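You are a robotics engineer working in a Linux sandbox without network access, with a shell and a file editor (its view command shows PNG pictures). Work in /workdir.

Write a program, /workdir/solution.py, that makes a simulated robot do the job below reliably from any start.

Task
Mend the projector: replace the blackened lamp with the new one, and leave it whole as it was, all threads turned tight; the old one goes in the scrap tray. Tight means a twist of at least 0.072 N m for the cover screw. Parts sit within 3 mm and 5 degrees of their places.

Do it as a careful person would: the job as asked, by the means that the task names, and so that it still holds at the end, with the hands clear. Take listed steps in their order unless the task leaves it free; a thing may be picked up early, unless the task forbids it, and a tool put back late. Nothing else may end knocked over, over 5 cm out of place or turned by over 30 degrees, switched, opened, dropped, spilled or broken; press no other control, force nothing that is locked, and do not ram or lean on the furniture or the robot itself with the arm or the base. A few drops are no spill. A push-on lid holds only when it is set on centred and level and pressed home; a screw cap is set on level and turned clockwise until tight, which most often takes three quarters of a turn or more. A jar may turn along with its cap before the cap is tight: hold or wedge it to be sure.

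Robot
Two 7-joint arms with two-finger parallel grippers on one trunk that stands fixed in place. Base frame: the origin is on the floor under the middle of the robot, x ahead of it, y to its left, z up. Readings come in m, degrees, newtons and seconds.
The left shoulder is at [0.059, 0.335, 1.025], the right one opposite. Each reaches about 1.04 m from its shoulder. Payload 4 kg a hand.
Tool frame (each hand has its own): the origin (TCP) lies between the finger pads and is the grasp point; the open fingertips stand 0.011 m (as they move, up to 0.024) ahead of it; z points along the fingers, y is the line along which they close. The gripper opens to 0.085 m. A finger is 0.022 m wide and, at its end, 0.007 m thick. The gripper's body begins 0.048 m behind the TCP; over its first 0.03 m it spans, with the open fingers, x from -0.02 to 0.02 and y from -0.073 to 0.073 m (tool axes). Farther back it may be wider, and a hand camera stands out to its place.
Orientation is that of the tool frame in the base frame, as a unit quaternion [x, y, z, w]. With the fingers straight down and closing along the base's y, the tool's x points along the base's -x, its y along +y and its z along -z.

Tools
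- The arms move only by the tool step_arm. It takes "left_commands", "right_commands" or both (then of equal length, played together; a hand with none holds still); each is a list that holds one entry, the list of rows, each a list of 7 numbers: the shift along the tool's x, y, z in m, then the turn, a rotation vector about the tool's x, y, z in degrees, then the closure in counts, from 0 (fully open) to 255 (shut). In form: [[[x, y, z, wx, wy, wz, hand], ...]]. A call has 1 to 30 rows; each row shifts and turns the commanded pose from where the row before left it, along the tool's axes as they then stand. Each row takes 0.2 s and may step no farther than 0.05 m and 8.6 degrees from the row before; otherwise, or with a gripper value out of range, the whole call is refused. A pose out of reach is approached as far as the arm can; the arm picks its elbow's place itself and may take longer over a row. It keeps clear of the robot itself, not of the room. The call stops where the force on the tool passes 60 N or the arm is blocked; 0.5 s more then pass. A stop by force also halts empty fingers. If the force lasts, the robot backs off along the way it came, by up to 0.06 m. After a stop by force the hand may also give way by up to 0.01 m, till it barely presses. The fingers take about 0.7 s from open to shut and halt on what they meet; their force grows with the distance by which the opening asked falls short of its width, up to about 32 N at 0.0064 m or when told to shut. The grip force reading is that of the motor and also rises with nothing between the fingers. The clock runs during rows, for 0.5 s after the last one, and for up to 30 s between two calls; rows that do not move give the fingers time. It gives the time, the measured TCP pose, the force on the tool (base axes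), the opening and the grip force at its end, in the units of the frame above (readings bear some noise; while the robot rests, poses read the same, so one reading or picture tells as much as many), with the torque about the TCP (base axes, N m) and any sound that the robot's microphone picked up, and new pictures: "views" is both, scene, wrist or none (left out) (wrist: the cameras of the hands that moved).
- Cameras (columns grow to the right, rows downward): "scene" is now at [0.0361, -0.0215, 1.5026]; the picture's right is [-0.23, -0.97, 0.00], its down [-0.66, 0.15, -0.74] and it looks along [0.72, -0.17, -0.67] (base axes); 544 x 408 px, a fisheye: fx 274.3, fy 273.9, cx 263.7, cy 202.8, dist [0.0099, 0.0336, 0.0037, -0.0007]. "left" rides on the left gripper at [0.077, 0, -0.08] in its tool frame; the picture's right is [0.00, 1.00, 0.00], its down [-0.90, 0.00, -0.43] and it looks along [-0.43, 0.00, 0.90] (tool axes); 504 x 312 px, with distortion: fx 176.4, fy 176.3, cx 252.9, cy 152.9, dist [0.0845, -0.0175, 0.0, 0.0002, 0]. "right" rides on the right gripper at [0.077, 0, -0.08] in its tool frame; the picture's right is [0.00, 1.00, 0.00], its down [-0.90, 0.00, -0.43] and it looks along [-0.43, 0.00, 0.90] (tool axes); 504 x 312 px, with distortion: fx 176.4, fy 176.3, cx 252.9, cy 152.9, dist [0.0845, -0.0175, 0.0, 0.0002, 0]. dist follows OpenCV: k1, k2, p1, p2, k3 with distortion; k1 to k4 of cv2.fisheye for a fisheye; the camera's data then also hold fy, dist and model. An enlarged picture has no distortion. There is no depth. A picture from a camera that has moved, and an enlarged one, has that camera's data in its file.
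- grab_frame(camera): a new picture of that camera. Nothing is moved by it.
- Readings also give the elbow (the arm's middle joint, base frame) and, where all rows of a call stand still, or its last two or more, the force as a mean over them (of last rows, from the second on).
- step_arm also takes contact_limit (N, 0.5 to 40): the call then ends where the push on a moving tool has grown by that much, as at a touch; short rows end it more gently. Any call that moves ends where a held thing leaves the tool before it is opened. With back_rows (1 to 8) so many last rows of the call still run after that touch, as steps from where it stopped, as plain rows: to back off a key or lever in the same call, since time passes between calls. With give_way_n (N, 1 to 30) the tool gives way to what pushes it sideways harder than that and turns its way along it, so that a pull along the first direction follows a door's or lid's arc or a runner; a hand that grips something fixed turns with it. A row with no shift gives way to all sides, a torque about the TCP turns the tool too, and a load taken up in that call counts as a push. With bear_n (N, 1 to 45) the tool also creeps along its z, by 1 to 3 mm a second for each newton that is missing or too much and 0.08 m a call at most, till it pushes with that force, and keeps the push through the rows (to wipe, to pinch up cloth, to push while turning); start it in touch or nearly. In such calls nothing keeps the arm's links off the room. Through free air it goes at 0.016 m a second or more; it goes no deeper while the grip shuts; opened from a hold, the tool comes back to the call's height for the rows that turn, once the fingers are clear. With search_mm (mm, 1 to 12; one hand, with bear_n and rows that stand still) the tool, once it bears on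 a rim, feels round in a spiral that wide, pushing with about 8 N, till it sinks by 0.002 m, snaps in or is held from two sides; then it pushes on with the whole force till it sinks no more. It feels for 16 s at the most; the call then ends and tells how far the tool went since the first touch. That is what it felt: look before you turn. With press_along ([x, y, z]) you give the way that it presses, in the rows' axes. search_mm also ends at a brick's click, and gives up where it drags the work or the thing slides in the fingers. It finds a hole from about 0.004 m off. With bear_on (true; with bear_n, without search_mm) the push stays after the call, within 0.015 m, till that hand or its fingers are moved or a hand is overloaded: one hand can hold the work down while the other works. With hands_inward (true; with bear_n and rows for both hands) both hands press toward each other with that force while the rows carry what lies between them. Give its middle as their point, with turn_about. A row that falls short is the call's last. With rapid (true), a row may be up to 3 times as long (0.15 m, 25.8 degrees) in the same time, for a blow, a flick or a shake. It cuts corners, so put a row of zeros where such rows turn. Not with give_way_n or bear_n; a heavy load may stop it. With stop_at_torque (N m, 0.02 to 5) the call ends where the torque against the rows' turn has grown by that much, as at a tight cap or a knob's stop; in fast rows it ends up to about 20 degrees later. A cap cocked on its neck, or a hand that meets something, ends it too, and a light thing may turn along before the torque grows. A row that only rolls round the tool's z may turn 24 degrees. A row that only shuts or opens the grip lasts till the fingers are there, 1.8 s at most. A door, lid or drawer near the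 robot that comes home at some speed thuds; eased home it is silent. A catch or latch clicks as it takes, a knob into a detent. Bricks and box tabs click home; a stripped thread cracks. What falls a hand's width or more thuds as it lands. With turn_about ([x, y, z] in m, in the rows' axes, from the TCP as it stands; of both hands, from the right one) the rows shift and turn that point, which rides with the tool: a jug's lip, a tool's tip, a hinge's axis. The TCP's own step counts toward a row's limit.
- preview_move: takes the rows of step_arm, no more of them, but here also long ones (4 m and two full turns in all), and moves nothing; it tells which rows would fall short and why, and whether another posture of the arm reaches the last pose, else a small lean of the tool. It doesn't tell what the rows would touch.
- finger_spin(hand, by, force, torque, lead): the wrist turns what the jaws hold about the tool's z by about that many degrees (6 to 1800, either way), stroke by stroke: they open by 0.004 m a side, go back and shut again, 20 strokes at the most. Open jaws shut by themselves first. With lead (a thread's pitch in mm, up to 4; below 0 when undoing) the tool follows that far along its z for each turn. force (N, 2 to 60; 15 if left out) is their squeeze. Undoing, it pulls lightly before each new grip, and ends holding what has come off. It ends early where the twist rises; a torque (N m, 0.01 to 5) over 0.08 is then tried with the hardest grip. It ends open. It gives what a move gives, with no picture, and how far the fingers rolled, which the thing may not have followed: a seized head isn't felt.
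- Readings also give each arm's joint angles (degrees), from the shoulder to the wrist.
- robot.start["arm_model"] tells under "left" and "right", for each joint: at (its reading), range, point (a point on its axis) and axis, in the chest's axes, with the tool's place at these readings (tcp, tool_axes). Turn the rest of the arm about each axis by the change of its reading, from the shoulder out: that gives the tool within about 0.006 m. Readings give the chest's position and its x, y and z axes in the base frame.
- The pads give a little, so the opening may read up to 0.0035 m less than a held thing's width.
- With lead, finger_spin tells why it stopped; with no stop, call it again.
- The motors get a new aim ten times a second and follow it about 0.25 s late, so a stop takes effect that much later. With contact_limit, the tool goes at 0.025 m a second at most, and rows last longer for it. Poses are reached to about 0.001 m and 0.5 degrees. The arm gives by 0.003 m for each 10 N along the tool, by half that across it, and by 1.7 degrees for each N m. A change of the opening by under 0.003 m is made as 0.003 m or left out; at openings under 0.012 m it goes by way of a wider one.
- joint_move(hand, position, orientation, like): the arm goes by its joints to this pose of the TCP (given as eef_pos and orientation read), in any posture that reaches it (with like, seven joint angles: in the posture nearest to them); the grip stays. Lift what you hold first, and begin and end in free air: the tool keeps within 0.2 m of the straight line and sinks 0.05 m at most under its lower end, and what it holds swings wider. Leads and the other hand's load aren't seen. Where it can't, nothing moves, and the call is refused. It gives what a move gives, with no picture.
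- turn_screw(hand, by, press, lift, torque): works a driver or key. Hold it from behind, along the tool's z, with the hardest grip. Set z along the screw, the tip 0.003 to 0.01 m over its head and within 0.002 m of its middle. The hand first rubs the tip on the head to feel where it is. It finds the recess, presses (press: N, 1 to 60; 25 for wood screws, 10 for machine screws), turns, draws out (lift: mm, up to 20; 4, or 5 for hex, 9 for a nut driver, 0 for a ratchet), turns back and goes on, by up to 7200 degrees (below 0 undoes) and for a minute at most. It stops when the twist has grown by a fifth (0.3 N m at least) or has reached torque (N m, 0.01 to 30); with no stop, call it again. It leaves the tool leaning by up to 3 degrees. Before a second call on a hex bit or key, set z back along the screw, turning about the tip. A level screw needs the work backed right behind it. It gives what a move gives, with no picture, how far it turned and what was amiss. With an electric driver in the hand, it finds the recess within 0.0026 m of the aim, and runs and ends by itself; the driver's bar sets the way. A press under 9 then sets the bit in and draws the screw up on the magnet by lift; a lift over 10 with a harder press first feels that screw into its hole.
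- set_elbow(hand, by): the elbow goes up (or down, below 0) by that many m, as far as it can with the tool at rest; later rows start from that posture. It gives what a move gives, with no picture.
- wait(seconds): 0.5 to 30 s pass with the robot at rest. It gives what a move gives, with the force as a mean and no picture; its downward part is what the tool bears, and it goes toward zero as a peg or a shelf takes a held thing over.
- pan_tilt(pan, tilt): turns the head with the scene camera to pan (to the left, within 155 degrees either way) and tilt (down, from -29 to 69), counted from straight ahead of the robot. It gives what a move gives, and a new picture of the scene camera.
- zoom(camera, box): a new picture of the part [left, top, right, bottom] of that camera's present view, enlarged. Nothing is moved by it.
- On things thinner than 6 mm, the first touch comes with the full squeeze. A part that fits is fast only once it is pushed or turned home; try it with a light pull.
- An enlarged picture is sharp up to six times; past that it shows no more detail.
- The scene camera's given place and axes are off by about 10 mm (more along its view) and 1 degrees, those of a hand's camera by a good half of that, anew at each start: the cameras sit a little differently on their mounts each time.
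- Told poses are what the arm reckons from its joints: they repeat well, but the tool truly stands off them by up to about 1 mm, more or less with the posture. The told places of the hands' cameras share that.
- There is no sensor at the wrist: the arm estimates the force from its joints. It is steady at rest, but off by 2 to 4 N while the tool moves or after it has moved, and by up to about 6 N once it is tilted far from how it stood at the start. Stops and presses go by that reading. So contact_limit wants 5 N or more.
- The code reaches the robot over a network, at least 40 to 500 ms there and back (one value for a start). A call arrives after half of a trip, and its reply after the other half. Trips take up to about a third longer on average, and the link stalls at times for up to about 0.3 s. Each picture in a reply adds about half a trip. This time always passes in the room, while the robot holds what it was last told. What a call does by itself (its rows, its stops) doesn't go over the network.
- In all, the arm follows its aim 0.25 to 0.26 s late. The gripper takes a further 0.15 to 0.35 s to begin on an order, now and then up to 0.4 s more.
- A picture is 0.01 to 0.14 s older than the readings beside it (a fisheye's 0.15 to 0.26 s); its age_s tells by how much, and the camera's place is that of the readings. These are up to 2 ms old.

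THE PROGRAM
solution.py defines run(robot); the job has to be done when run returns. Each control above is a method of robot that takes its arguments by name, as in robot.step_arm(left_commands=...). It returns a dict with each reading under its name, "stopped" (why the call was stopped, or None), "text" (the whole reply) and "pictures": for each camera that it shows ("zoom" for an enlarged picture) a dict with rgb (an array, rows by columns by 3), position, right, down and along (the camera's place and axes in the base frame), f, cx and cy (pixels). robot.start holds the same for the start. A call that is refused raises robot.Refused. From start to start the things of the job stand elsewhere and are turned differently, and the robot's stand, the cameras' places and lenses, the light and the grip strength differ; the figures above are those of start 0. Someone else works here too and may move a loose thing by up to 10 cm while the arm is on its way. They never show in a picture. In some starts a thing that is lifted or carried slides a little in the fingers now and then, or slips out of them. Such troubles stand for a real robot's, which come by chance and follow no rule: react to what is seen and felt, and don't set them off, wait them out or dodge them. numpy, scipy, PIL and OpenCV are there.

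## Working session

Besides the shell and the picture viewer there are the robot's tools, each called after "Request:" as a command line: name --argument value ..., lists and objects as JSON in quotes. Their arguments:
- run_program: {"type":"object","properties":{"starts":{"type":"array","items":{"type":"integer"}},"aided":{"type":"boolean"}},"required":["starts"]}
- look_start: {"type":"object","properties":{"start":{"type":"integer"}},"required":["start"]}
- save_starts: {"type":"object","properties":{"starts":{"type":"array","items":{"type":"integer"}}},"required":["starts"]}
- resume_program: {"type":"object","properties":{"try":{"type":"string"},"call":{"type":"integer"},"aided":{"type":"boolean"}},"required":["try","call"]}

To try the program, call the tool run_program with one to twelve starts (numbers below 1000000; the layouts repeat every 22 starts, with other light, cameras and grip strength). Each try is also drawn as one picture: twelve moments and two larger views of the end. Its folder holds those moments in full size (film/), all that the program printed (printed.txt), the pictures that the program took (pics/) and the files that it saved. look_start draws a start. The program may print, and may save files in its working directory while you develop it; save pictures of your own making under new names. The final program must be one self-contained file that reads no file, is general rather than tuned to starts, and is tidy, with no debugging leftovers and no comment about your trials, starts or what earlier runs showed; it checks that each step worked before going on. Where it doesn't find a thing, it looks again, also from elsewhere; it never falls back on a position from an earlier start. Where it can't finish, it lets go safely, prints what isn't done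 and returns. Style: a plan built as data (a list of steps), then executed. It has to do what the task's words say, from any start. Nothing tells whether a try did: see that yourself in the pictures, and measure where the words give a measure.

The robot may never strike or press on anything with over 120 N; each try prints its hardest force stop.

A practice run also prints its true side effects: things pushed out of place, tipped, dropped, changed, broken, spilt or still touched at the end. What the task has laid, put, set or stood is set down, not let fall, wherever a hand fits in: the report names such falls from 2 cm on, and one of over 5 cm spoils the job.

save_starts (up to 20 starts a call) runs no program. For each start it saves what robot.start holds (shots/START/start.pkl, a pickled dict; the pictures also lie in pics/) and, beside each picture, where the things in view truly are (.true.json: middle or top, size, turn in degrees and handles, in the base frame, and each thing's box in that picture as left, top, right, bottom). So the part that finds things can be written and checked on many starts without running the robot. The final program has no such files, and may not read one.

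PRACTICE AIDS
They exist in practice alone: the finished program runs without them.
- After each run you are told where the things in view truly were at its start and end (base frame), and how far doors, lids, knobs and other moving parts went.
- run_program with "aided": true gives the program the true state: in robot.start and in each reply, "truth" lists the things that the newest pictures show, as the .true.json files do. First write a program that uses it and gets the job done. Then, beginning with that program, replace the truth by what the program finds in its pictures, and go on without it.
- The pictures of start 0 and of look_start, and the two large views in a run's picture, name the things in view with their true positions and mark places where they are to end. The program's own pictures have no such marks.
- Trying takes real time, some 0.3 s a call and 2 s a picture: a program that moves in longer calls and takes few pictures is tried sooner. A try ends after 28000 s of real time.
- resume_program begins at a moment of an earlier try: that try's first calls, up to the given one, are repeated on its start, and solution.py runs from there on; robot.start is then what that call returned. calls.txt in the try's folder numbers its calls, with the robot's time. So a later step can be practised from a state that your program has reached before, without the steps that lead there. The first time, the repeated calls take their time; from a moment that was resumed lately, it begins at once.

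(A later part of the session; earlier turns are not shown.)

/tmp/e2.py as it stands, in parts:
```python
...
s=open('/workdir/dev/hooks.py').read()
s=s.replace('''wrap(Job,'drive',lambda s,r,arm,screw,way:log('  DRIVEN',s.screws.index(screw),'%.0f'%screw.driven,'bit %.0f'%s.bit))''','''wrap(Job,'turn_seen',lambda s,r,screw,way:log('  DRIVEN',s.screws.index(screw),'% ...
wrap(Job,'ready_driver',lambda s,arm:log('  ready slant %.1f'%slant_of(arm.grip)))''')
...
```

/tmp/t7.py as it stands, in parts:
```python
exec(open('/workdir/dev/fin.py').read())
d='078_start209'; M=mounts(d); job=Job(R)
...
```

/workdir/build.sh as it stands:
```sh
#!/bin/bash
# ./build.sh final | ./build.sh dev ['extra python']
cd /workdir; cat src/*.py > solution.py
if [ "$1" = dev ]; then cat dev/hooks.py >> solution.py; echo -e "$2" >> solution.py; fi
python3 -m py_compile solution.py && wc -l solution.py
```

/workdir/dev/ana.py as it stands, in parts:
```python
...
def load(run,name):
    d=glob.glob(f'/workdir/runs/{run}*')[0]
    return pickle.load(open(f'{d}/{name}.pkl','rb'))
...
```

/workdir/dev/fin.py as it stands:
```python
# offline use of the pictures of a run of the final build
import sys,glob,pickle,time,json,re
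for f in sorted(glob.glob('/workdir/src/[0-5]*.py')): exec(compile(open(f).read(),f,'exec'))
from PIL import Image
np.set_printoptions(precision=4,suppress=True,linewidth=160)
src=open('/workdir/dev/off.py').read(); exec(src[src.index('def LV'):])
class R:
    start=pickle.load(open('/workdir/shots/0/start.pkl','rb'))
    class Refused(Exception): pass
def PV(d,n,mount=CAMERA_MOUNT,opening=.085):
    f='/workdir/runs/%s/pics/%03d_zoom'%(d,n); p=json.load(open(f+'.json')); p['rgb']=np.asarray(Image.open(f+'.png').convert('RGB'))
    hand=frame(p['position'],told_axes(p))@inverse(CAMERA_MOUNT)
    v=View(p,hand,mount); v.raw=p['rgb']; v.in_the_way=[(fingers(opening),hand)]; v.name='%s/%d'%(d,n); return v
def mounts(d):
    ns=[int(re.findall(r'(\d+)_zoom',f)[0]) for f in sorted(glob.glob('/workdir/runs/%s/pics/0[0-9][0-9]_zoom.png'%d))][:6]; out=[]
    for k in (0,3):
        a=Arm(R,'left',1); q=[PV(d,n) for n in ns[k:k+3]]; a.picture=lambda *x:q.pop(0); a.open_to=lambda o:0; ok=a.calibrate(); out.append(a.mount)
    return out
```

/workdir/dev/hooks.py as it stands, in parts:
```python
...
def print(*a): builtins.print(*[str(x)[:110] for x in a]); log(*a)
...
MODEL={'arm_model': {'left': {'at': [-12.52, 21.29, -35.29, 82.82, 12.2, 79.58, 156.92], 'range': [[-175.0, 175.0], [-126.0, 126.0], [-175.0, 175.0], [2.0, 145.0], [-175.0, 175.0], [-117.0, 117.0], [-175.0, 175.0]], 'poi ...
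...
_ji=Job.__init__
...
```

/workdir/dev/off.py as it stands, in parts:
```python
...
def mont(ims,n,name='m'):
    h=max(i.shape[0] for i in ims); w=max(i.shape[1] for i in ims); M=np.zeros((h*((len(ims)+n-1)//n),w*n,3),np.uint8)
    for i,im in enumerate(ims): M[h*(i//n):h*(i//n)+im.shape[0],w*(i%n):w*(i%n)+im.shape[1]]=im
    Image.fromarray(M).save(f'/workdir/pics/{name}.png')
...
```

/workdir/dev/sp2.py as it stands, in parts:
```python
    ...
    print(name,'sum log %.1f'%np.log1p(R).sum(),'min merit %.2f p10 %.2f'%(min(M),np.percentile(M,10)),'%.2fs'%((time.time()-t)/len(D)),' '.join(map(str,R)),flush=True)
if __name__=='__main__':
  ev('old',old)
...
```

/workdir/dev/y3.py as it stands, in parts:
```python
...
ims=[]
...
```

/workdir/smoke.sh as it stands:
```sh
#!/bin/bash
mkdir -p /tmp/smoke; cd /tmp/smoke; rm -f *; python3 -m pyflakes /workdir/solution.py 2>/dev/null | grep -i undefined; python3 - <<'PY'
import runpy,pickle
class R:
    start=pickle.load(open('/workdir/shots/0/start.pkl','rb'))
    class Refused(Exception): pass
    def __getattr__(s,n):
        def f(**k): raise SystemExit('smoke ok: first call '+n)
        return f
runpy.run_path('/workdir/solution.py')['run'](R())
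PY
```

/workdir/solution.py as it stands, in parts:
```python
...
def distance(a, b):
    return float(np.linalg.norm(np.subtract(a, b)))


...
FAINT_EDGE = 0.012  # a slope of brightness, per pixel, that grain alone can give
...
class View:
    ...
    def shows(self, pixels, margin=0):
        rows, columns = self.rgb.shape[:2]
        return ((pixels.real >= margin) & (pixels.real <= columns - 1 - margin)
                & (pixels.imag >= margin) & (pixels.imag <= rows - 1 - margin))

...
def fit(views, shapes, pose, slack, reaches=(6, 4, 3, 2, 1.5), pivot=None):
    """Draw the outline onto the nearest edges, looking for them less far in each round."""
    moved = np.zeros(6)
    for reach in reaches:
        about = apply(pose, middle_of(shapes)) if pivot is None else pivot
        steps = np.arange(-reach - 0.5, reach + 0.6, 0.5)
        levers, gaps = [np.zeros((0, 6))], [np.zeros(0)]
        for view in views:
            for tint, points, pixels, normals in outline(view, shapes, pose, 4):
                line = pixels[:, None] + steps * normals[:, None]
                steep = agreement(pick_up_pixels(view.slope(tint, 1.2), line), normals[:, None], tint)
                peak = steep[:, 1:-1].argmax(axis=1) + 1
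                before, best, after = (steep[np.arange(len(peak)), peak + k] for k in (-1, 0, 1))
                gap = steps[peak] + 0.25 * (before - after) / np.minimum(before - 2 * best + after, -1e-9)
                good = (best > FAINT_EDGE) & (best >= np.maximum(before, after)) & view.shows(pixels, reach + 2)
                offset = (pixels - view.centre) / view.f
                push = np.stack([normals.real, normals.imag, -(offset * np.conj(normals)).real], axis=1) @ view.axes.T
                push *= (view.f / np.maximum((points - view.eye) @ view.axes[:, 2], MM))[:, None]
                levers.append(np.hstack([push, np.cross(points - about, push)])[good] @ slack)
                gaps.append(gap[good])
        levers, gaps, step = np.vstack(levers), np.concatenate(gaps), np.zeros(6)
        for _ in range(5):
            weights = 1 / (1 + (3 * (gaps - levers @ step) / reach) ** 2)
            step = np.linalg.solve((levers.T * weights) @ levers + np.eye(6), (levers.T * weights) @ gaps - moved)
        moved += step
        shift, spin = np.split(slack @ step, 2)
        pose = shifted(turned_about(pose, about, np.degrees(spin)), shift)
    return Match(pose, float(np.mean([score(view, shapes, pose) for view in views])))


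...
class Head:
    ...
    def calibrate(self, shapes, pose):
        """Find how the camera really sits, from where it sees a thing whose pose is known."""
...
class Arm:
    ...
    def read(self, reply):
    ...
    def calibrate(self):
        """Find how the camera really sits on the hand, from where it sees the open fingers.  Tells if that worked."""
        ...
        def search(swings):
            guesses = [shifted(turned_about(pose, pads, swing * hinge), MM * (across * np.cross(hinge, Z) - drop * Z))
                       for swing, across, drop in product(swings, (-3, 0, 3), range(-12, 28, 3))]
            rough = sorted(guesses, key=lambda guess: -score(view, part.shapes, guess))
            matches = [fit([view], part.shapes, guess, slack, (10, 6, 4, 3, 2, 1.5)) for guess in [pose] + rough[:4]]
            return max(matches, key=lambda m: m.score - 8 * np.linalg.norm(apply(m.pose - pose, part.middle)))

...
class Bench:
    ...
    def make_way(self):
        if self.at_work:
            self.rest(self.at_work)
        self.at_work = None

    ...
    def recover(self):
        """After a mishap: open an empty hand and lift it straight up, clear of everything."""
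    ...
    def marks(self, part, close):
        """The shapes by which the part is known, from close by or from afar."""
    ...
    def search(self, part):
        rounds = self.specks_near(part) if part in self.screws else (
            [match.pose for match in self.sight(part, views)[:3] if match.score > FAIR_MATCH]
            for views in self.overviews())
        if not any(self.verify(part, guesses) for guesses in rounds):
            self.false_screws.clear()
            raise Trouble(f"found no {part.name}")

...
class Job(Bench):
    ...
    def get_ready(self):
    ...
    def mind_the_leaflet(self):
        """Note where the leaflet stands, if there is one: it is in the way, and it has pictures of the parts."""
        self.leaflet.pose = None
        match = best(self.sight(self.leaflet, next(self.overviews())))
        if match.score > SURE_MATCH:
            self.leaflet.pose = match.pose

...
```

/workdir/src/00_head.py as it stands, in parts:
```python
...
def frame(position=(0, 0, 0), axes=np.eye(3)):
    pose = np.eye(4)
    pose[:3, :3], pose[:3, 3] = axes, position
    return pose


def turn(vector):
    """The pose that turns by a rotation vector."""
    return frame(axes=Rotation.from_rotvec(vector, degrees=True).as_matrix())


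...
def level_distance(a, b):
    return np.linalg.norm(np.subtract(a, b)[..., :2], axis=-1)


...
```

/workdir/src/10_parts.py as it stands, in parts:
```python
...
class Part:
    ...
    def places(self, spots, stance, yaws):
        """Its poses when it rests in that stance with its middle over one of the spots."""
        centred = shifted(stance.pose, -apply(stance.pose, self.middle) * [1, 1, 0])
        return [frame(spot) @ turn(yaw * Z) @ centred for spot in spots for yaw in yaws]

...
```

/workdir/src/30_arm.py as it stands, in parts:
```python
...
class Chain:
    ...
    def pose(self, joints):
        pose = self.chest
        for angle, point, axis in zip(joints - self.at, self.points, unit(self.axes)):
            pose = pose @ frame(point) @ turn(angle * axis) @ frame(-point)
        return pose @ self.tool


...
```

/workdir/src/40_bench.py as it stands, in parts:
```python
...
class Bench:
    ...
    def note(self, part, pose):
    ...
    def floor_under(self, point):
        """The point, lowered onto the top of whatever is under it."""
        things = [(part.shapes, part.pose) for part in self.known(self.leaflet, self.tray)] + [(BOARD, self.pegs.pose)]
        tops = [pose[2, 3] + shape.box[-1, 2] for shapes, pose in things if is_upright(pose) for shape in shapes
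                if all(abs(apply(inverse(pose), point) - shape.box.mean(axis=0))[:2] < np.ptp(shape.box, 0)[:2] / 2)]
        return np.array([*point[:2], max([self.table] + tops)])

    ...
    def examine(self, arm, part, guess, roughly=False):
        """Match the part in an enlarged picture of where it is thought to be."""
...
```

View /workdir/pics/m.png

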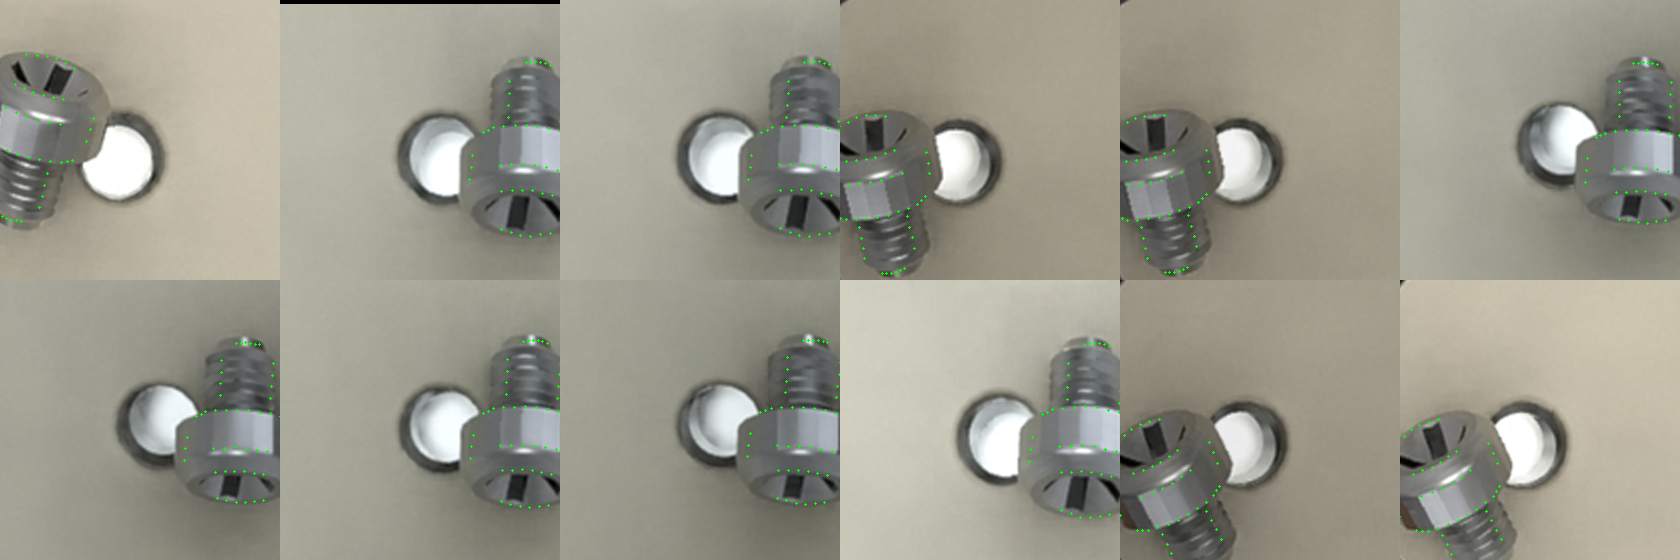

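```bash
cd /workdir && sed -n 800,812p runs/078_start209/calls.txt | tr '\n' ';'; cat > dev/x15.py <<'E'

def ji(s,robot):
    r=robot.pan_tilt(pan=0,tilt=45); r.update(MODEL)
    for h in ('left','right'): r['pictures'][h]=robot.grab_frame(camera=h)['pictures'][h]
    robot.start=r; _ji(s,robot); STATE['job']=s
    s.recover(); s.get_ready(); s.fitted=[s.new_lamp,s.shield,s.cover]
    s.mind_the_leaflet(); s.search(s.projector); s.make_way(); s.head.calibrate(s.marks(s.projector,False),s.projector.pose); s.mind_the_leaflet()
    for p in (s.tray,s.driver,s.pegs): s.search(p)
    c=s.screws[1]; c.lost_at,c.socket,c.origin,c.pose=c.centre,None,c.pose,None
    s.slid=np.array([-.06,-.008,0])
Job.__init__=ji
KEEP=lambda i:i>=17
E
./build.sh dev && cat dev/x15.py >> solution.py && python3 -m py_compile solution.py && sed -n 1,22p dev/hooks.py | cut -c1-200
```

```text
800 1324.1 s step_arm;801 1325.4 s step_arm;802 1327.4 s step_arm;803 1328.6 s step_arm;804 1330.5 s step_arm;805 1332.0 s step_arm;806 1333.2 s step_arm;807 1333.4 s zoom;808 1333.8 s zoom;809 1335.2 s step_arm;810 1336.6 s step_arm;811 1336.7 s zoom;812 1336.9 s zoom;2450 solution.py


# ======== DEV HOOKS
import builtins, time, os, traceback
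from PIL import Image
np.set_printoptions(precision=4,suppress=True,linewidth=200)
T0=time.time(); STATE={'t':0,'truth':{},'n':0,'calls':0,'last':{}}
def log(*a):
    with open('log.txt','a') as f: builtins.print('%5.0f c%d'%(STATE['t'],STATE['calls']),*a,file=f)
def print(*a): builtins.print(*[str(x)[:110] for x in a]); log(*a)
class Proxy:
    def __init__(s,r): s.r=r; s.start=r.start; s.Refused=r.Refused
    def __getattr__(s,n):
        f=getattr(s.r,n)
        def g(**k):
            try: r=f(**k)
            except s.Refused as e: log('    REFUSED',n,str(e)[:150]); raise
            STATE['calls']+=1; STATE['t']=r.get('t',STATE['t'])
            if 't' in r and 'left_eef_pos' in r: STATE['last']=r
            if r.get('truth'):
                STATE['truth']={}
                for t in r['truth']:
```

Request:
resume_program --try "078_start209" --call 808 --aided true

```text
start 209: the program ran to its end; ended at 2202 s after 565 calls; force stops 0; side effects: none; picture: runs/079_start209/film.png
truly, at the start (base frame, m): projector middle [0.678, 0.087, 0.81], turned -100.0 degrees; lamp middle [0.764, -0.151, 0.776], turned 42.0 degrees; lamp cover middle [0.668, 0.029, 0.843], turned -100.0 degrees; scrap tray top [0.688, 0.319, 0.744], turned -112.0 degrees; stubby screwdriver middle [0.677, -0.144, 0.764], turned -92.0 degrees
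truly, at the end (base frame, m): projector middle [0.665, 0.083, 0.81], turned -99.0 degrees; lamp cover middle [0.656, 0.025, 0.843], turned -100.0 degrees; cover screw middle [0.664, -0.013, 0.882], turned 162.0 degrees; cover screw middle [0.647, 0.063, 0.882], turned -177.0 degrees; blackened lamp middle [0.688, 0.318, 0.772], turned 69.0 degrees; scrap tray top [0.688, 0.319, 0.744], turned -112.0 degrees; scrap tray middle [0.688, 0.319, 0.752], turned -112.0 degrees; projector board middle [0.671, -0.202, 0.75], turned -92.0 degrees; stubby screwdriver middle [0.676, -0.14, 0.764], turned -93.0 degrees
The projector is mended.
```

```bash
cd /workdir && grep -n -E 'STEP|TROUBLE|examine .*cover screw|pinched|screw at|DRIVEN|spin|END' runs/079_start209/log.txt | cut -c1-190 | head -60; ./build.sh final; ./smoke.sh
```

```text
19: 1437 c74 STEP 17 put the second screw back and run it in real 1217
27: 1462 c91   examine left cover screw v022 score 0.64 [0.5955 0.0635 0.8881] d 0.15 tilt 68 axis 57 true [([-0.4, 0.1, 0.5], -156.0, 67)]
28: 1462 c92   examine left cover screw v023 score 0.65 [0.5954 0.0635 0.8881] d 0.15 tilt 68 axis 58 true [([-0.4, 0.2, 0.5], -156.0, 67)]
29: 1472 c97   examine right cover screw v024 score 0.32 [ 0.5498 -0.0673  0.7439] d 0.16 tilt 180 axis 0 true [([-45.2, -129.3, -141.3], -156.0, 67)]
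30: 1472 c98   examine right cover screw v025 score 0.22 [ 0.5483 -0.0611  0.7497] d 0.15 tilt 68 axis 140 true [([-45.5, -124.2, -138.0], -156.0, 67)]
31: 1480 c102   examine right cover screw v026 score 0.38 [ 0.7563 -0.114   0.7617] d 0.15 tilt 68 axis -12 true [([159.7, -175.6, -126.0], -156.0, 67)]
32: 1480 c103   examine right cover screw v027 score 0.31 [ 0.7552 -0.1074  0.7617] d 0.15 tilt 68 axis 116 true [([160.9, -170.9, -126.0], -156.0, 67)]
33: 1487 c107   examine right cover screw v028 score 0.21 [0.6433 0.071  0.8881] d 0.15 tilt 68 axis -106 true [([48.8, 10.5, 0.5], -156.0, 67)]
34: 1487 c108   examine right cover screw v029 score 0.29 [0.6398 0.065  0.8068] d 0.24 tilt 68 axis -107 true [([45.2, 4.5, -80.8], -156.0, 67)]
35: 1494 c113   examine right cover screw v030 score 0.35 [0.598  0.1014 0.8068] d 0.15 tilt 68 axis 41 true [([1.7, 38.4, -80.8], -156.0, 67)]
36: 1494 c114   examine right cover screw v031 score 0.26 [0.5944 0.1042 0.8708] d 0.09 tilt 68 axis 94 true [([-0.5, 40.6, -16.8], -156.0, 67)]
37: 1502 c118   examine right cover screw v032 score 0.47 [0.4635 0.0357 0.7446] d 0.15 tilt 68 axis 19 true [([-133.1, -26.8, -143.0], -156.0, 67)]
38: 1502 c119   examine right cover screw v033 score 0.44 [0.464  0.0349 0.7446] d 0.15 tilt 68 axis 0 true [([-132.6, -27.1, -143.0], -156.0, 67)]
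39: 1515 c126   examine left cover screw v034 score 0.34 [0.614  0.1574 0.8648] d 0.15 tilt 68 axis -103 true [([19.3, 96.9, -22.8], -156.0, 67)]
40: 1515 c127   examine left cover screw v035 score 0.37 [0.6105 0.154  0.8068] d 0.21 tilt 68 axis -108 true [([16.0, 93.5, -80.8], -156.0, 67)]
41: 1520 c131   examine left cover screw v036 score 0.66 [0.5957 0.0634 0.8881] d 0.15 tilt 68 axis 58 true [([-0.2, 0.1, 0.5], -156.0, 67)]
42: 1520 c132   examine left cover screw v037 score 0.65 [0.5957 0.0636 0.8881] d 0.15 tilt 68 axis 57 true [([-0.2, 0.2, 0.5], -156.0, 67)]
43: 1526 c136   examine left cover screw v038 score 0.33 [0.6583 0.1542 0.8641] d 0.15 tilt 180 axis 0 true [([63.3, 92.2, -21.1], -156.0, 67)]
44: 1526 c137   examine left cover screw v039 score 0.31 [0.6609 0.1538 0.7446] d 0.27 tilt 68 axis -5 true [([64.3, 92.0, -143.0], -156.0, 67)]
46: 1538 c143   examine right cover screw v040 score 0.71 [0.595  0.0629 0.8881] d 0.15 tilt 68 axis 58 true [([-0.9, -0.5, 0.5], -156.0, 67)]
48: 1550 c150   pinched w 0.0092 g 43.1 right [0.6032 0.0832 0.9205] tilt 11 posture [ 0.7   58.109 10.892 83.444  9.966]
55: 1570 c164   screw at [[-0.1, 0.6, 5.0]] tilt 0.2
57: 1578 c170   screw at [[0.7, -0.3, 4.9]] tilt 0.1
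59: 1582 c173   screw at [[-1.3, 1.7, 4.8]] tilt 0.1
61: 1589 c179   screw at [[1.9, 0.2, 8.2]] tilt 0.3
63: 1596 c185   screw at [[-1.7, -0.0, 9.7]] tilt 0.2
65: 1604 c191   screw at [[0.4, 2.1, 4.9]] tilt 0.6
67: 1611 c197   screw at [[-1.0, -1.2, 9.4]] tilt 0.4
69: 1618 c203   screw at [[2.5, 0.2, 9.0]] tilt 0.3
71: 1625 c209   screw at [[1.8, 1.7, 4.9]] tilt 0.3
73: 1632 c214   screw at [[-1.7, 4.3, 5.0]] tilt 0.3
75: 1638 c220   screw at [[-3.2, 0.5, 9.5]] tilt 0.2
77: 1646 c226   screw at [[-3.4, -1.8, 9.7]] tilt 0.1
79: 1652 c232   screw at [[0.0, -2.1, 9.6]] tilt 0.1
80: 1654 c233 TROUBLE the screw does not go into its hole ['run_screw_in', 'move_screw', 'insert_screw']
81: 1657 c235 STEP 17 put the second screw back and run it in real 1438
82: 1657 c235   pinched w 0.0089 g 42.6 right [ 0.7422 -0.2935  0.9903] tilt 67 posture [   0.541   45.538   84.561   60.916 -126.597]
87: 1670 c245   screw at [[0.0, -0.1, 4.5]] tilt 0.4
89: 1676 c250   screw at [[0.8, -1.1, 8.7]] tilt 0.2
91: 1684 c256   screw at [[-0.5, 1.3, 4.2]] tilt 0.1
98: 1718 c282   pinched w 0.0089 g 43.0 right [ 0.7519 -0.2983  0.7988] tilt 20 posture [  0.611  55.349  18.153  41.842 -50.27 ]
104: 1736 c295   screw at [[0.2, 0.4, 5.8]] tilt 0.4
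106: 1741 c298   screw at [[0.6, 1.9, 5.8]] tilt 0.2
108: 1746 c302   screw at [[-0.8, -1.1, 2.3]] tilt 0.2
116: 1884 c361   spin 1 -1 7 () height 0.0 hold True
129: 1932 c399   spin 1 -1 1 (45,) height 0.3 hold True
134: 1936 c405 STEP 18 tighten the cover screws real 1710
139: 1941 c411   DRIVEN 0 0
144: 1946 c417   DRIVEN 1 0
183: 2049 c480   DRIVEN 0 -40
205: 2088 c504   DRIVEN 1 -41
206: 2088 c504 STEP 19 put the screwdriver back real 1888
225: 2154 c539 STEP 20 slide the projector back to its place real 1962
231: 2197 c563 STEP 21 take the hands clear real 1999
233: 2202 c565 END elbow out 0.15 y 0.54 real 2001 rss 287
2249 solution.pysmoke ok: first call step_arm
```

```bash
cd /workdir && python3 - <<'E'
import sys; sys.path.insert(0,'/workdir/dev'); from ed import *
sub(V,'''                before, best, after = (steep[np.arange(len(peak)), peak + k] for k in (-1, 0, 1))
                gap = steps[peak] + 0.25 * (before - after) / np.minimum(before - 2 * best + after, -1e-9)
                good = (best > FAINT_EDGE) & (best >= np.maximum(before, after)) & view.shows(pixels, reach + 2)
''','''                before, top, after = (steep[np.arange(len(peak)), peak + k] for k in (-1, 0, 1))
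                gap = steps[peak] + 0.25 * (before - after) / np.minimum(before - 2 * top + after, -1e-9)
                good = (top > FAINT_EDGE) & (top >= np.maximum(before, after)) & view.shows(pixels, reach + 2)
''')
E
./build.sh final; ./smoke.sh; echo; python3 - <<'E'
import ast,re,collections
s=open('/workdir/solution.py').read(); t=ast.parse(s); c=collections.Counter(re.findall(r'[A-Za-z_]\w*',s))
names={n.name for n in ast.walk(t) if isinstance(n,(ast.FunctionDef,ast.ClassDef))}|{n.id for n in ast.walk(t) if isinstance(n,ast.Name)}|{n.attr for n in ast.walk(t) if isinstance(n,ast.Attribute) and isinstance(n.ctx,ast.Store)}|{a.asname or a.name for n in ast.walk(t) if isinstance(n,(ast.Import,ast.ImportFrom)) for a in n.names}
import builtins; print('used once:',[n for n in names if c[n]<2 and not hasattr(builtins,n)])
print('long lines:',sum(len(l)>120 for l in s.split('\n')),'| prints:',s.count('print('),'| open/truth/sleep:',re.findall(r'\bopen\(|truth|sleep|pickle',s))
E
python3 /tmp/t7.py | head -3; md5sum solution.py
```

```text
2249 solution.py

used once: []
long lines: 0 | prints: 3 | open/truth/sleep: []
860 0.69 0.69 [0.5945 0.0622 0.8883] 59 0.4s
953 0.66 0.66 [0.5955 0.0642 0.8883] 56 0.4s
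954 0.64 0.64 [0.5955 0.0641 0.8883] 56 0.4s
c2ea16d48bdbb3fca4132140d35547b4  solution.pysmoke ok: first call step_arm
```

Request:
run_program --starts '[213,214,215,216,217,218,219,220,221,222,231,252]'

```text
start 213: the program ran to its end; ended at 1825 s after 984 calls; force stops 0; side effects: none; picture: runs/080_start213/film.png
truly, at the start (base frame, m): projector middle [0.566, 0.073, 0.81], turned -92.0 degrees; lamp middle [0.778, -0.142, 0.776], turned 48.0 degrees; lamp cover middle [0.565, 0.013, 0.843], turned -92.0 degrees; cover screw middle [0.55, 0.05, 0.882], turned -92.0 degrees; scrap tray top [0.722, 0.26, 0.744], turned -107.0 degrees; stubby screwdriver middle [0.668, -0.162, 0.764], turned -87.0 degrees; projector board middle [0.665, -0.222, 0.75], turned -87.0 degrees
truly, at the end (base frame, m): projector middle [0.566, 0.072, 0.81], turned -92.0 degrees; lamp middle [0.565, 0.013, 0.835], turned 148.0 degrees; lamp cover middle [0.564, 0.013, 0.843], turned -92.0 degrees; blackened lamp middle [0.722, 0.26, 0.772], turned -107.0 degrees; scrap tray top [0.723, 0.26, 0.744], turned -107.0 degrees; projector board middle [0.666, -0.222, 0.75], turned -87.0 degrees; scrap tray middle [0.723, 0.26, 0.752], turned -107.0 degrees; stubby screwdriver middle [0.668, -0.161, 0.764], turned -87.0 degrees
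Could not put the second screw back and run it in: no way to get at the screw.
Not done: put the second screw back and run it in; tighten the cover screws; put the screwdriver back; slide the projector back to its place.

start 214: the program ran to its end; ended at 2003 s after 1129 calls; force stops 1, the hardest at 60 N; side effects: none; picture: runs/080_start214/film.png
truly, at the start (base frame, m): projector middle [0.552, 0.443, 0.81], turned -31.0 degrees; lamp middle [0.675, 0.317, 0.776], turned -106.0 degrees; lamp cover middle [0.603, 0.412, 0.843], turned -31.0 degrees; cover screw middle [0.564, 0.418, 0.882], turned -31.0 degrees; scrap tray top [0.431, 0.69, 0.744], turned -32.0 degrees
truly, at the end (base frame, m): projector middle [0.553, 0.444, 0.81], turned -32.0 degrees; lamp middle [0.604, 0.413, 0.835], turned -77.0 degrees; lamp cover middle [0.604, 0.413, 0.843], turned -31.0 degrees; blackened lamp middle [0.429, 0.691, 0.772], turned 139.0 degrees; scrap tray top [0.431, 0.69, 0.744], turned -32.0 degrees; stubby screwdriver middle [0.778, 0.346, 0.761], turned -38.0 degrees; scrap tray middle [0.431, 0.69, 0.752], turned -32.0 degrees
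The projector is mended.

start 215: the program ran to its end; ended at 1787 s after 1090 calls; force stops 0; side effects: none; picture: runs/080_start215/film.png
truly, at the start (base frame, m): projector middle [0.67, 0.034, 0.81], turned -113.0 degrees; lamp middle [0.728, -0.159, 0.776], turned 39.0 degrees; lamp cover middle [0.647, -0.021, 0.843], turned -113.0 degrees; scrap tray top [0.675, 0.271, 0.744], turned -102.0 degrees
truly, at the end (base frame, m): projector middle [0.657, 0.024, 0.81], turned -115.0 degrees; lamp middle [0.632, -0.03, 0.835], turned 74.0 degrees; lamp cover middle [0.632, -0.029, 0.843], turned -115.0 degrees; blackened lamp middle [0.675, 0.27, 0.772], turned -147.0 degrees; scrap tray top [0.675, 0.271, 0.744], turned -102.0 degrees; scrap tray middle [0.675, 0.271, 0.752], turned -102.0 degrees; projector board middle [0.679, -0.266, 0.75], turned -87.0 degrees; stubby screwdriver middle [0.682, -0.203, 0.764], turned -88.0 degrees
The projector is mended.

start 216: the program ran to its end; ended at 2051 s after 1116 calls; force stops 0; side effects: none; picture: runs/080_start216/film.png
truly, at the start (base frame, m): projector middle [0.589, 0.144, 0.81], turned -79.0 degrees; lamp middle [0.833, -0.03, 0.752], turned 93.0 degrees; lamp cover middle [0.6, 0.086, 0.843], turned -79.0 degrees; cover screw middle [0.622, 0.053, 0.882], turned -79.0 degrees; cover screw middle [0.579, 0.118, 0.882], turned -79.0 degrees; scrap tray top [0.681, 0.393, 0.744], turned -110.0 degrees; stubby screwdriver middle [0.671, -0.111, 0.764], turned -86.0 degrees; projector board middle [0.67, -0.172, 0.75], turned -86.0 degrees; scrap tray middle [0.681, 0.393, 0.752], turned -110.0 degrees
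truly, at the end (base frame, m): projector middle [0.58, 0.134, 0.81], turned -80.0 degrees; lamp middle [0.59, 0.075, 0.835], turned 42.0 degrees; lamp cover middle [0.59, 0.076, 0.843], turned -80.0 degrees; cover screw middle [0.61, 0.042, 0.882], turned 155.0 degrees; cover screw middle [0.569, 0.108, 0.882], turned 54.0 degrees; blackened lamp middle [0.681, 0.391, 0.772], turned -95.0 degrees; scrap tray top [0.681, 0.393, 0.744], turned -110.0 degrees; scrap tray middle [0.681, 0.393, 0.752], turned -110.0 degrees; projector board middle [0.67, -0.171, 0.75], turned -86.0 degrees
The projector is mended.

start 217: the program ran to its end; ended at 1996 s after 1053 calls; force stops 1, the hardest at 60 N; side effects: none; picture: runs/080_start217/film.png
truly, at the start (base frame, m): projector middle [0.599, 0.03, 0.81], turned -111.0 degrees; lamp middle [0.824, -0.186, 0.768], turned 0.0 degrees; lamp cover middle [0.577, -0.026, 0.843], turned -111.0 degrees; cover screw middle [0.576, 0.013, 0.882], turned -111.0 degrees; scrap tray top [0.712, 0.265, 0.744], turned -92.0 degrees; stubby screwdriver middle [0.67, -0.195, 0.764], turned -90.0 degrees; projector board middle [0.665, -0.255, 0.75], turned -90.0 degrees
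truly, at the end (base frame, m): projector middle [0.598, 0.03, 0.81], turned -112.0 degrees; lamp middle [0.576, -0.025, 0.835], turned 69.0 degrees; lamp cover middle [0.576, -0.026, 0.843], turned -112.0 degrees; blackened lamp middle [0.712, 0.266, 0.772], turned 88.0 degrees; scrap tray top [0.712, 0.265, 0.744], turned -92.0 degrees; projector board middle [0.665, -0.255, 0.75], turned -90.0 degrees; scrap tray middle [0.712, 0.265, 0.752], turned -92.0 degrees; stubby screwdriver middle [0.666, -0.193, 0.764], turned -91.0 degrees
The projector is mended.

start 218: the program ran to its end; ended at 1790 s after 1110 calls; force stops 0; side effects: none; picture: runs/080_start218/film.png
truly, at the start (base frame, m): projector middle [0.693, -0.06, 0.81], turned -78.0 degrees; lamp middle [0.837, -0.314, 0.753], turned -97.0 degrees; lamp cover middle [0.705, -0.118, 0.843], turned -78.0 degrees; cover screw middle [0.683, -0.086, 0.882], turned -78.0 degrees; scrap tray top [0.676, 0.17, 0.744], turned -100.0 degrees; stubby screwdriver middle [0.672, -0.315, 0.764], turned -95.0 degrees; projector board middle [0.661, -0.374, 0.75], turned -95.0 degrees; scrap tray middle [0.676, 0.17, 0.752], turned -100.0 degrees
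truly, at the end (base frame, m): projector middle [0.673, -0.062, 0.81], turned -80.0 degrees; lamp middle [0.684, -0.121, 0.835], turned -131.0 degrees; lamp cover middle [0.684, -0.121, 0.843], turned -79.0 degrees; cover screw middle [0.705, -0.154, 0.882], turned -61.0 degrees; blackened lamp middle [0.676, 0.17, 0.772], turned -130.0 degrees; scrap tray top [0.676, 0.17, 0.744], turned -100.0 degrees; projector board middle [0.662, -0.374, 0.75], turned -96.0 degrees; stubby screwdriver middle [0.669, -0.312, 0.764], turned -97.0 degrees; scrap tray middle [0.676, 0.17, 0.752], turned -100.0 degrees
The projector is mended.

start 219: the program ran to its end; ended at 2284 s after 1162 calls; force stops 0; side effects: none; picture: runs/080_start219/film.png
truly, at the start (base frame, m): projector middle [0.707, 0.136, 0.81], turned -99.0 degrees; lamp middle [0.715, -0.073, 0.776], turned 23.0 degrees; lamp cover middle [0.698, 0.078, 0.843], turned -99.0 degrees; scrap tray top [0.68, 0.396, 0.744], turned -121.0 degrees; stubby screwdriver middle [0.663, -0.094, 0.764], turned -86.0 degrees; projector board middle [0.662, -0.154, 0.75], turned -86.0 degrees
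truly, at the end (base frame, m): projector middle [0.702, 0.129, 0.81], turned -100.0 degrees; lamp middle [0.692, 0.07, 0.835], turned 74.0 degrees; lamp cover middle [0.692, 0.07, 0.843], turned -100.0 degrees; cover screw middle [0.7, 0.032, 0.882], turned 50.0 degrees; cover screw middle [0.683, 0.108, 0.882], turned 58.0 degrees; blackened lamp middle [0.68, 0.395, 0.772], turned -107.0 degrees; scrap tray top [0.68, 0.396, 0.744], turned -121.0 degrees; scrap tray middle [0.68, 0.396, 0.752], turned -121.0 degrees; projector board middle [0.663, -0.159, 0.75], turned -86.0 degrees
The projector is mended.

start 220: the program ran to its end; ended at 1693 s after 1000 calls; force stops 0; side effects: none; picture: runs/080_start220/film.png
truly, at the start (base frame, m): projector middle [0.638, 0.055, 0.81], turned -82.0 degrees; lamp middle [0.787, -0.163, 0.776], turned 168.0 degrees; lamp cover middle [0.646, -0.004, 0.843], turned -82.0 degrees; scrap tray top [0.707, 0.282, 0.744], turned -72.0 degrees
truly, at the end (base frame, m): projector middle [0.638, 0.055, 0.81], turned -82.0 degrees; lamp cover middle [0.646, -0.003, 0.843], turned -82.0 degrees; blackened lamp middle [0.707, 0.283, 0.772], turned 63.0 degrees; scrap tray top [0.707, 0.282, 0.744], turned -72.0 degrees; projector board middle [0.675, -0.25, 0.75], turned -84.0 degrees; scrap tray middle [0.707, 0.282, 0.752], turned -72.0 degrees; stubby screwdriver middle [0.675, -0.188, 0.764], turned -85.0 degrees
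The projector is mended.

start 221: the program ran to its end; ended at 1883 s after 1059 calls; force stops 0; side effects: none; picture: runs/080_start221/film.png
truly, at the start (base frame, m): projector middle [0.535, 0.442, 0.81], turned -62.0 degrees; lamp middle [0.819, 0.433, 0.776], turned -78.0 degrees; lamp cover middle [0.562, 0.389, 0.843], turned -62.0 degrees; cover screw middle [0.532, 0.414, 0.882], turned -62.0 degrees; scrap tray top [0.437, 0.664, 0.744], turned -56.0 degrees; scrap tray middle [0.437, 0.664, 0.752], turned -56.0 degrees
truly, at the end (base frame, m): projector middle [0.535, 0.442, 0.81], turned -62.0 degrees; lamp middle [0.562, 0.389, 0.835], turned 38.0 degrees; lamp cover middle [0.562, 0.389, 0.843], turned -62.0 degrees; blackened lamp middle [0.437, 0.665, 0.772], turned 117.0 degrees; scrap tray top [0.437, 0.664, 0.744], turned -56.0 degrees; stubby screwdriver middle [0.756, 0.328, 0.764], turned -51.0 degrees; scrap tray middle [0.437, 0.664, 0.752], turned -56.0 degrees; projector board middle [0.791, 0.275, 0.75], turned -50.0 degrees
The projector is mended.

start 222: the program ran to its end; ended at 2181 s after 1139 calls; force stops 0; side effects: none; picture: runs/080_start222/film.png
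truly, at the start (base frame, m): projector middle [0.596, 0.149, 0.81], turned -76.0 degrees; lamp middle [0.843, -0.049, 0.752], turned -90.0 degrees; lamp cover middle [0.611, 0.091, 0.843], turned -76.0 degrees; cover screw middle [0.634, 0.06, 0.882], turned -76.0 degrees; cover screw middle [0.587, 0.122, 0.882], turned -76.0 degrees; scrap tray top [0.671, 0.38, 0.744], turned -123.0 degrees; scrap tray middle [0.671, 0.38, 0.752], turned -123.0 degrees
truly, at the end (base frame, m): projector middle [0.581, 0.125, 0.81], turned -77.0 degrees; lamp middle [0.594, 0.067, 0.835], turned 63.0 degrees; lamp cover middle [0.595, 0.066, 0.843], turned -77.0 degrees; cover screw middle [0.617, 0.035, 0.882], turned 180.0 degrees; cover screw middle [0.572, 0.098, 0.882], turned -179.0 degrees; blackened lamp middle [0.671, 0.379, 0.772], turned -108.0 degrees; scrap tray top [0.671, 0.38, 0.744], turned -123.0 degrees; scrap tray middle [0.671, 0.38, 0.752], turned -123.0 degrees; projector board middle [0.652, -0.169, 0.75], turned -89.0 degrees
The projector is mended.

start 231: the program ran to its end; ended at 1683 s after 1031 calls; force stops 0; side effects: none; picture: runs/080_start231/film.png
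truly, at the start (base frame, m): projector middle [0.678, 0.087, 0.81], turned -100.0 degrees; lamp middle [0.764, -0.151, 0.776], turned 42.0 degrees; lamp cover middle [0.668, 0.029, 0.843], turned -100.0 degrees; cover screw middle [0.677, -0.01, 0.882], turned -100.0 degrees; scrap tray top [0.688, 0.319, 0.744], turned -112.0 degrees; scrap tray middle [0.688, 0.319, 0.752], turned -112.0 degrees; stubby screwdriver middle [0.677, -0.144, 0.764], turned -92.0 degrees; projector board middle [0.67, -0.204, 0.75], turned -92.0 degrees
truly, at the end (base frame, m): projector middle [0.671, 0.082, 0.81], turned -100.0 degrees; lamp middle [0.661, 0.024, 0.835], turned 107.0 degrees; lamp cover middle [0.66, 0.024, 0.843], turned -100.0 degrees; cover screw middle [0.669, -0.014, 0.882], turned 65.0 degrees; cover screw middle [0.652, 0.062, 0.882], turned 100.0 degrees; blackened lamp middle [0.688, 0.318, 0.772], turned -111.0 degrees; scrap tray top [0.688, 0.319, 0.744], turned -112.0 degrees; scrap tray middle [0.688, 0.319, 0.752], turned -112.0 degrees; projector board middle [0.67, -0.204, 0.75], turned -92.0 degrees; stubby screwdriver middle [0.68, -0.143, 0.765], turned -94.0 degrees
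The projector is mended.

start 252: the program ran to its end; ended at 2147 s after 1254 calls; force stops 0; side effects: none; picture: runs/080_start252/film.png
truly, at the start (base frame, m): projector middle [0.523, 0.428, 0.81], turned -45.0 degrees; lamp middle [0.841, 0.478, 0.752], turned 145.0 degrees; lamp cover middle [0.565, 0.386, 0.843], turned -45.0 degrees; cover screw middle [0.601, 0.371, 0.882], turned -45.0 degrees; cover screw middle [0.529, 0.401, 0.882], turned -45.0 degrees; scrap tray top [0.48, 0.657, 0.744], turned -41.0 degrees; scrap tray middle [0.48, 0.657, 0.752], turned -41.0 degrees; projector leaflet middle [0.77, 0.749, 0.873], turned -48.0 degrees
truly, at the end (base frame, m): projector middle [0.524, 0.428, 0.81], turned -46.0 degrees; lamp middle [0.565, 0.386, 0.835], turned 4.0 degrees; lamp cover middle [0.565, 0.386, 0.843], turned -45.0 degrees; cover screw middle [0.601, 0.37, 0.882], turned 75.0 degrees; cover screw middle [0.529, 0.401, 0.882], turned -56.0 degrees; blackened lamp middle [0.478, 0.658, 0.772], turned 139.0 degrees; scrap tray top [0.48, 0.657, 0.744], turned -41.0 degrees; scrap tray middle [0.48, 0.657, 0.752], turned -41.0 degrees; stubby screwdriver middle [0.761, 0.325, 0.764], turned -37.0 degrees
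The projector is mended.
```

```bash
cd /workdir && cp solution.py solution_080.py && cat > /tmp/v1.py <<'E'
# per start: last picture of the shield in its seat, of the lamp in its seat, and the last looks at both screw heads
exec(open('/workdir/dev/fin.py').read())
END={213:(.564,.013,-92),214:(.604,.413,-31),215:(.632,-.029,-115),216:(.59,.076,-80),217:(.576,-.026,-112),218:(.684,-.121,-79),219:(.692,.07,-100),220:(.646,-.003,-82),221:(.562,.389,-62),222:(.595,.066,-77),231:(.66,.024,-100),252:(.565,.386,-45)}
def pics(d):
    fs=sorted(glob.glob('/workdir/runs/%s/pics/*_zoom.json'%d),key=lambda f:int(re.findall(r'(\d+)_zoom',f)[0]))
    out={}
    for f in fs:
        j=json.load(open(f)); p=np.array(j['position']); ray=np.array(j['along'])+np.array(j['right'])*(252-j['cx'])/j['f']+np.array(j['down'])*(156-j['cy'])/j['f']
        out[int(re.findall(r'(\d+)_zoom',f)[0])]=(p,ray,j['f'])
    return out
if __name__=='__main__':
    d=sys.argv[1]; P=pics(d); ns=[n for n in P if int(sys.argv[2])<=n<=int(sys.argv[3])]; last=None; keep=[]
    for n in ns:
        if last is None or distance(P[n][0],last)>.004: keep.append(n)
        last=P[n][0]
    keep=keep[:int(sys.argv[4])] if len(sys.argv)>4 else keep; print(max(P),keep); ims=[]
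    for n in keep:
        im=cv2.resize(PV(d,n).raw,(302,187),interpolation=cv2.INTER_AREA); cv2.putText(im,str(n),(3,14),0,.5,(255,255,0)); ims.append(im)
    mont(ims,5)
E
python3 /tmp/v1.py 080_start213 760 2000 35
```

```text
1035 [771, 779, 808, 820, 848, 856, 861, 866, 871, 874, 879, 884, 889, 894, 901, 907, 916, 919, 937, 945, 951, 956, 959, 962, 967, 972, 977, 982, 990, 995, 1000, 1008, 1023]
```

View /workdir/pics/m.png

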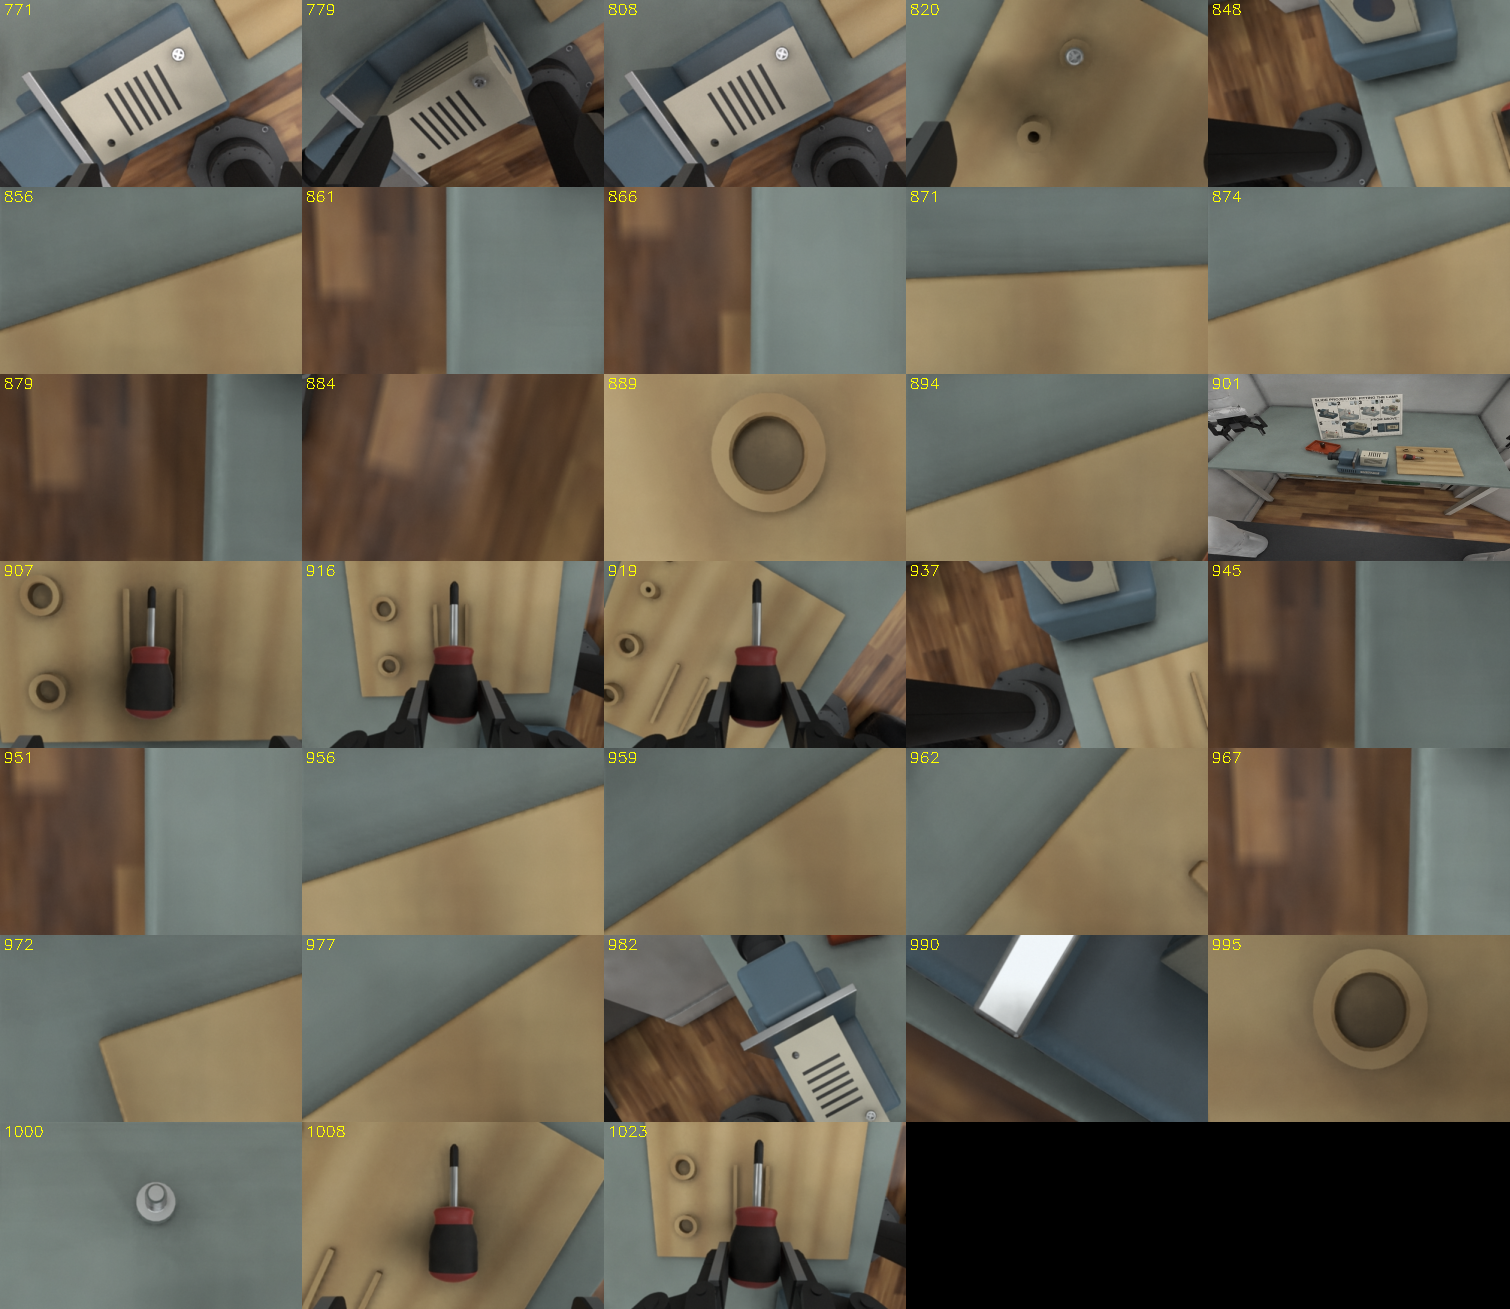

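```bash
cd /workdir && cat > /tmp/v2.py <<'E'
__name__='x'; exec(open('/tmp/v1.py').read())
P=pics('080_start213')
for n in (848,856,1000,1001):
    p,ray,f=P[n]; print(n,p,(p+ray*(.743-p[2])/ray[2]).round(3))
d='080_start213'; M=mounts(d); job=Job(R)
job.fitted=[job.new_lamp,job.shield,job.cover]; job.note(job.projector,frame([.564,.013,.8072])@turn(-92*Z)); job.note(job.pegs,frame([.665,-.222,.76])@turn(-87*Z)@frame([.0722,.085,0]))
s=job.screws[1]; s.socket=None; s.pose=None
class A:
    def look(a,*x): return v
for a in (0,1):
    v=PV(d,1001,M[a]); p,ray,f=P[1001]; g=s.places([job.floor_under(p+ray*(.743-p[2])/ray[2])],s.ON_ITS_SIDE,[0])[0]; m=job.examine(A(),s,g,True); print(a,m.score,m.pose[:3,3],m.pose[:3,2],[round(float(level_distance(m.pose[:3,3],arm.shoulder)),3) for arm in job.arms])
E
python3 /tmp/v2.py
```

```text
848 [ 0.5972 -0.148   0.9842] [ 0.496 -0.044  0.743]
856 [ 0.6137 -0.0851  0.9098] [ 0.614 -0.084  0.743]
1000 [0.827  0.0049 0.9062] [0.871 0.018 0.743]
1001 [0.827  0.0049 0.9061] [0.874 0.018 0.743]
0 0.6617448057554758 [0.8689 0.0213 0.7435] [ 0.  0. -1.] [0.869, 0.885]
1 0.8459189769717234 [0.8657 0.0199 0.7435] [ 0.  0. -1.] [0.866, 0.881]
```

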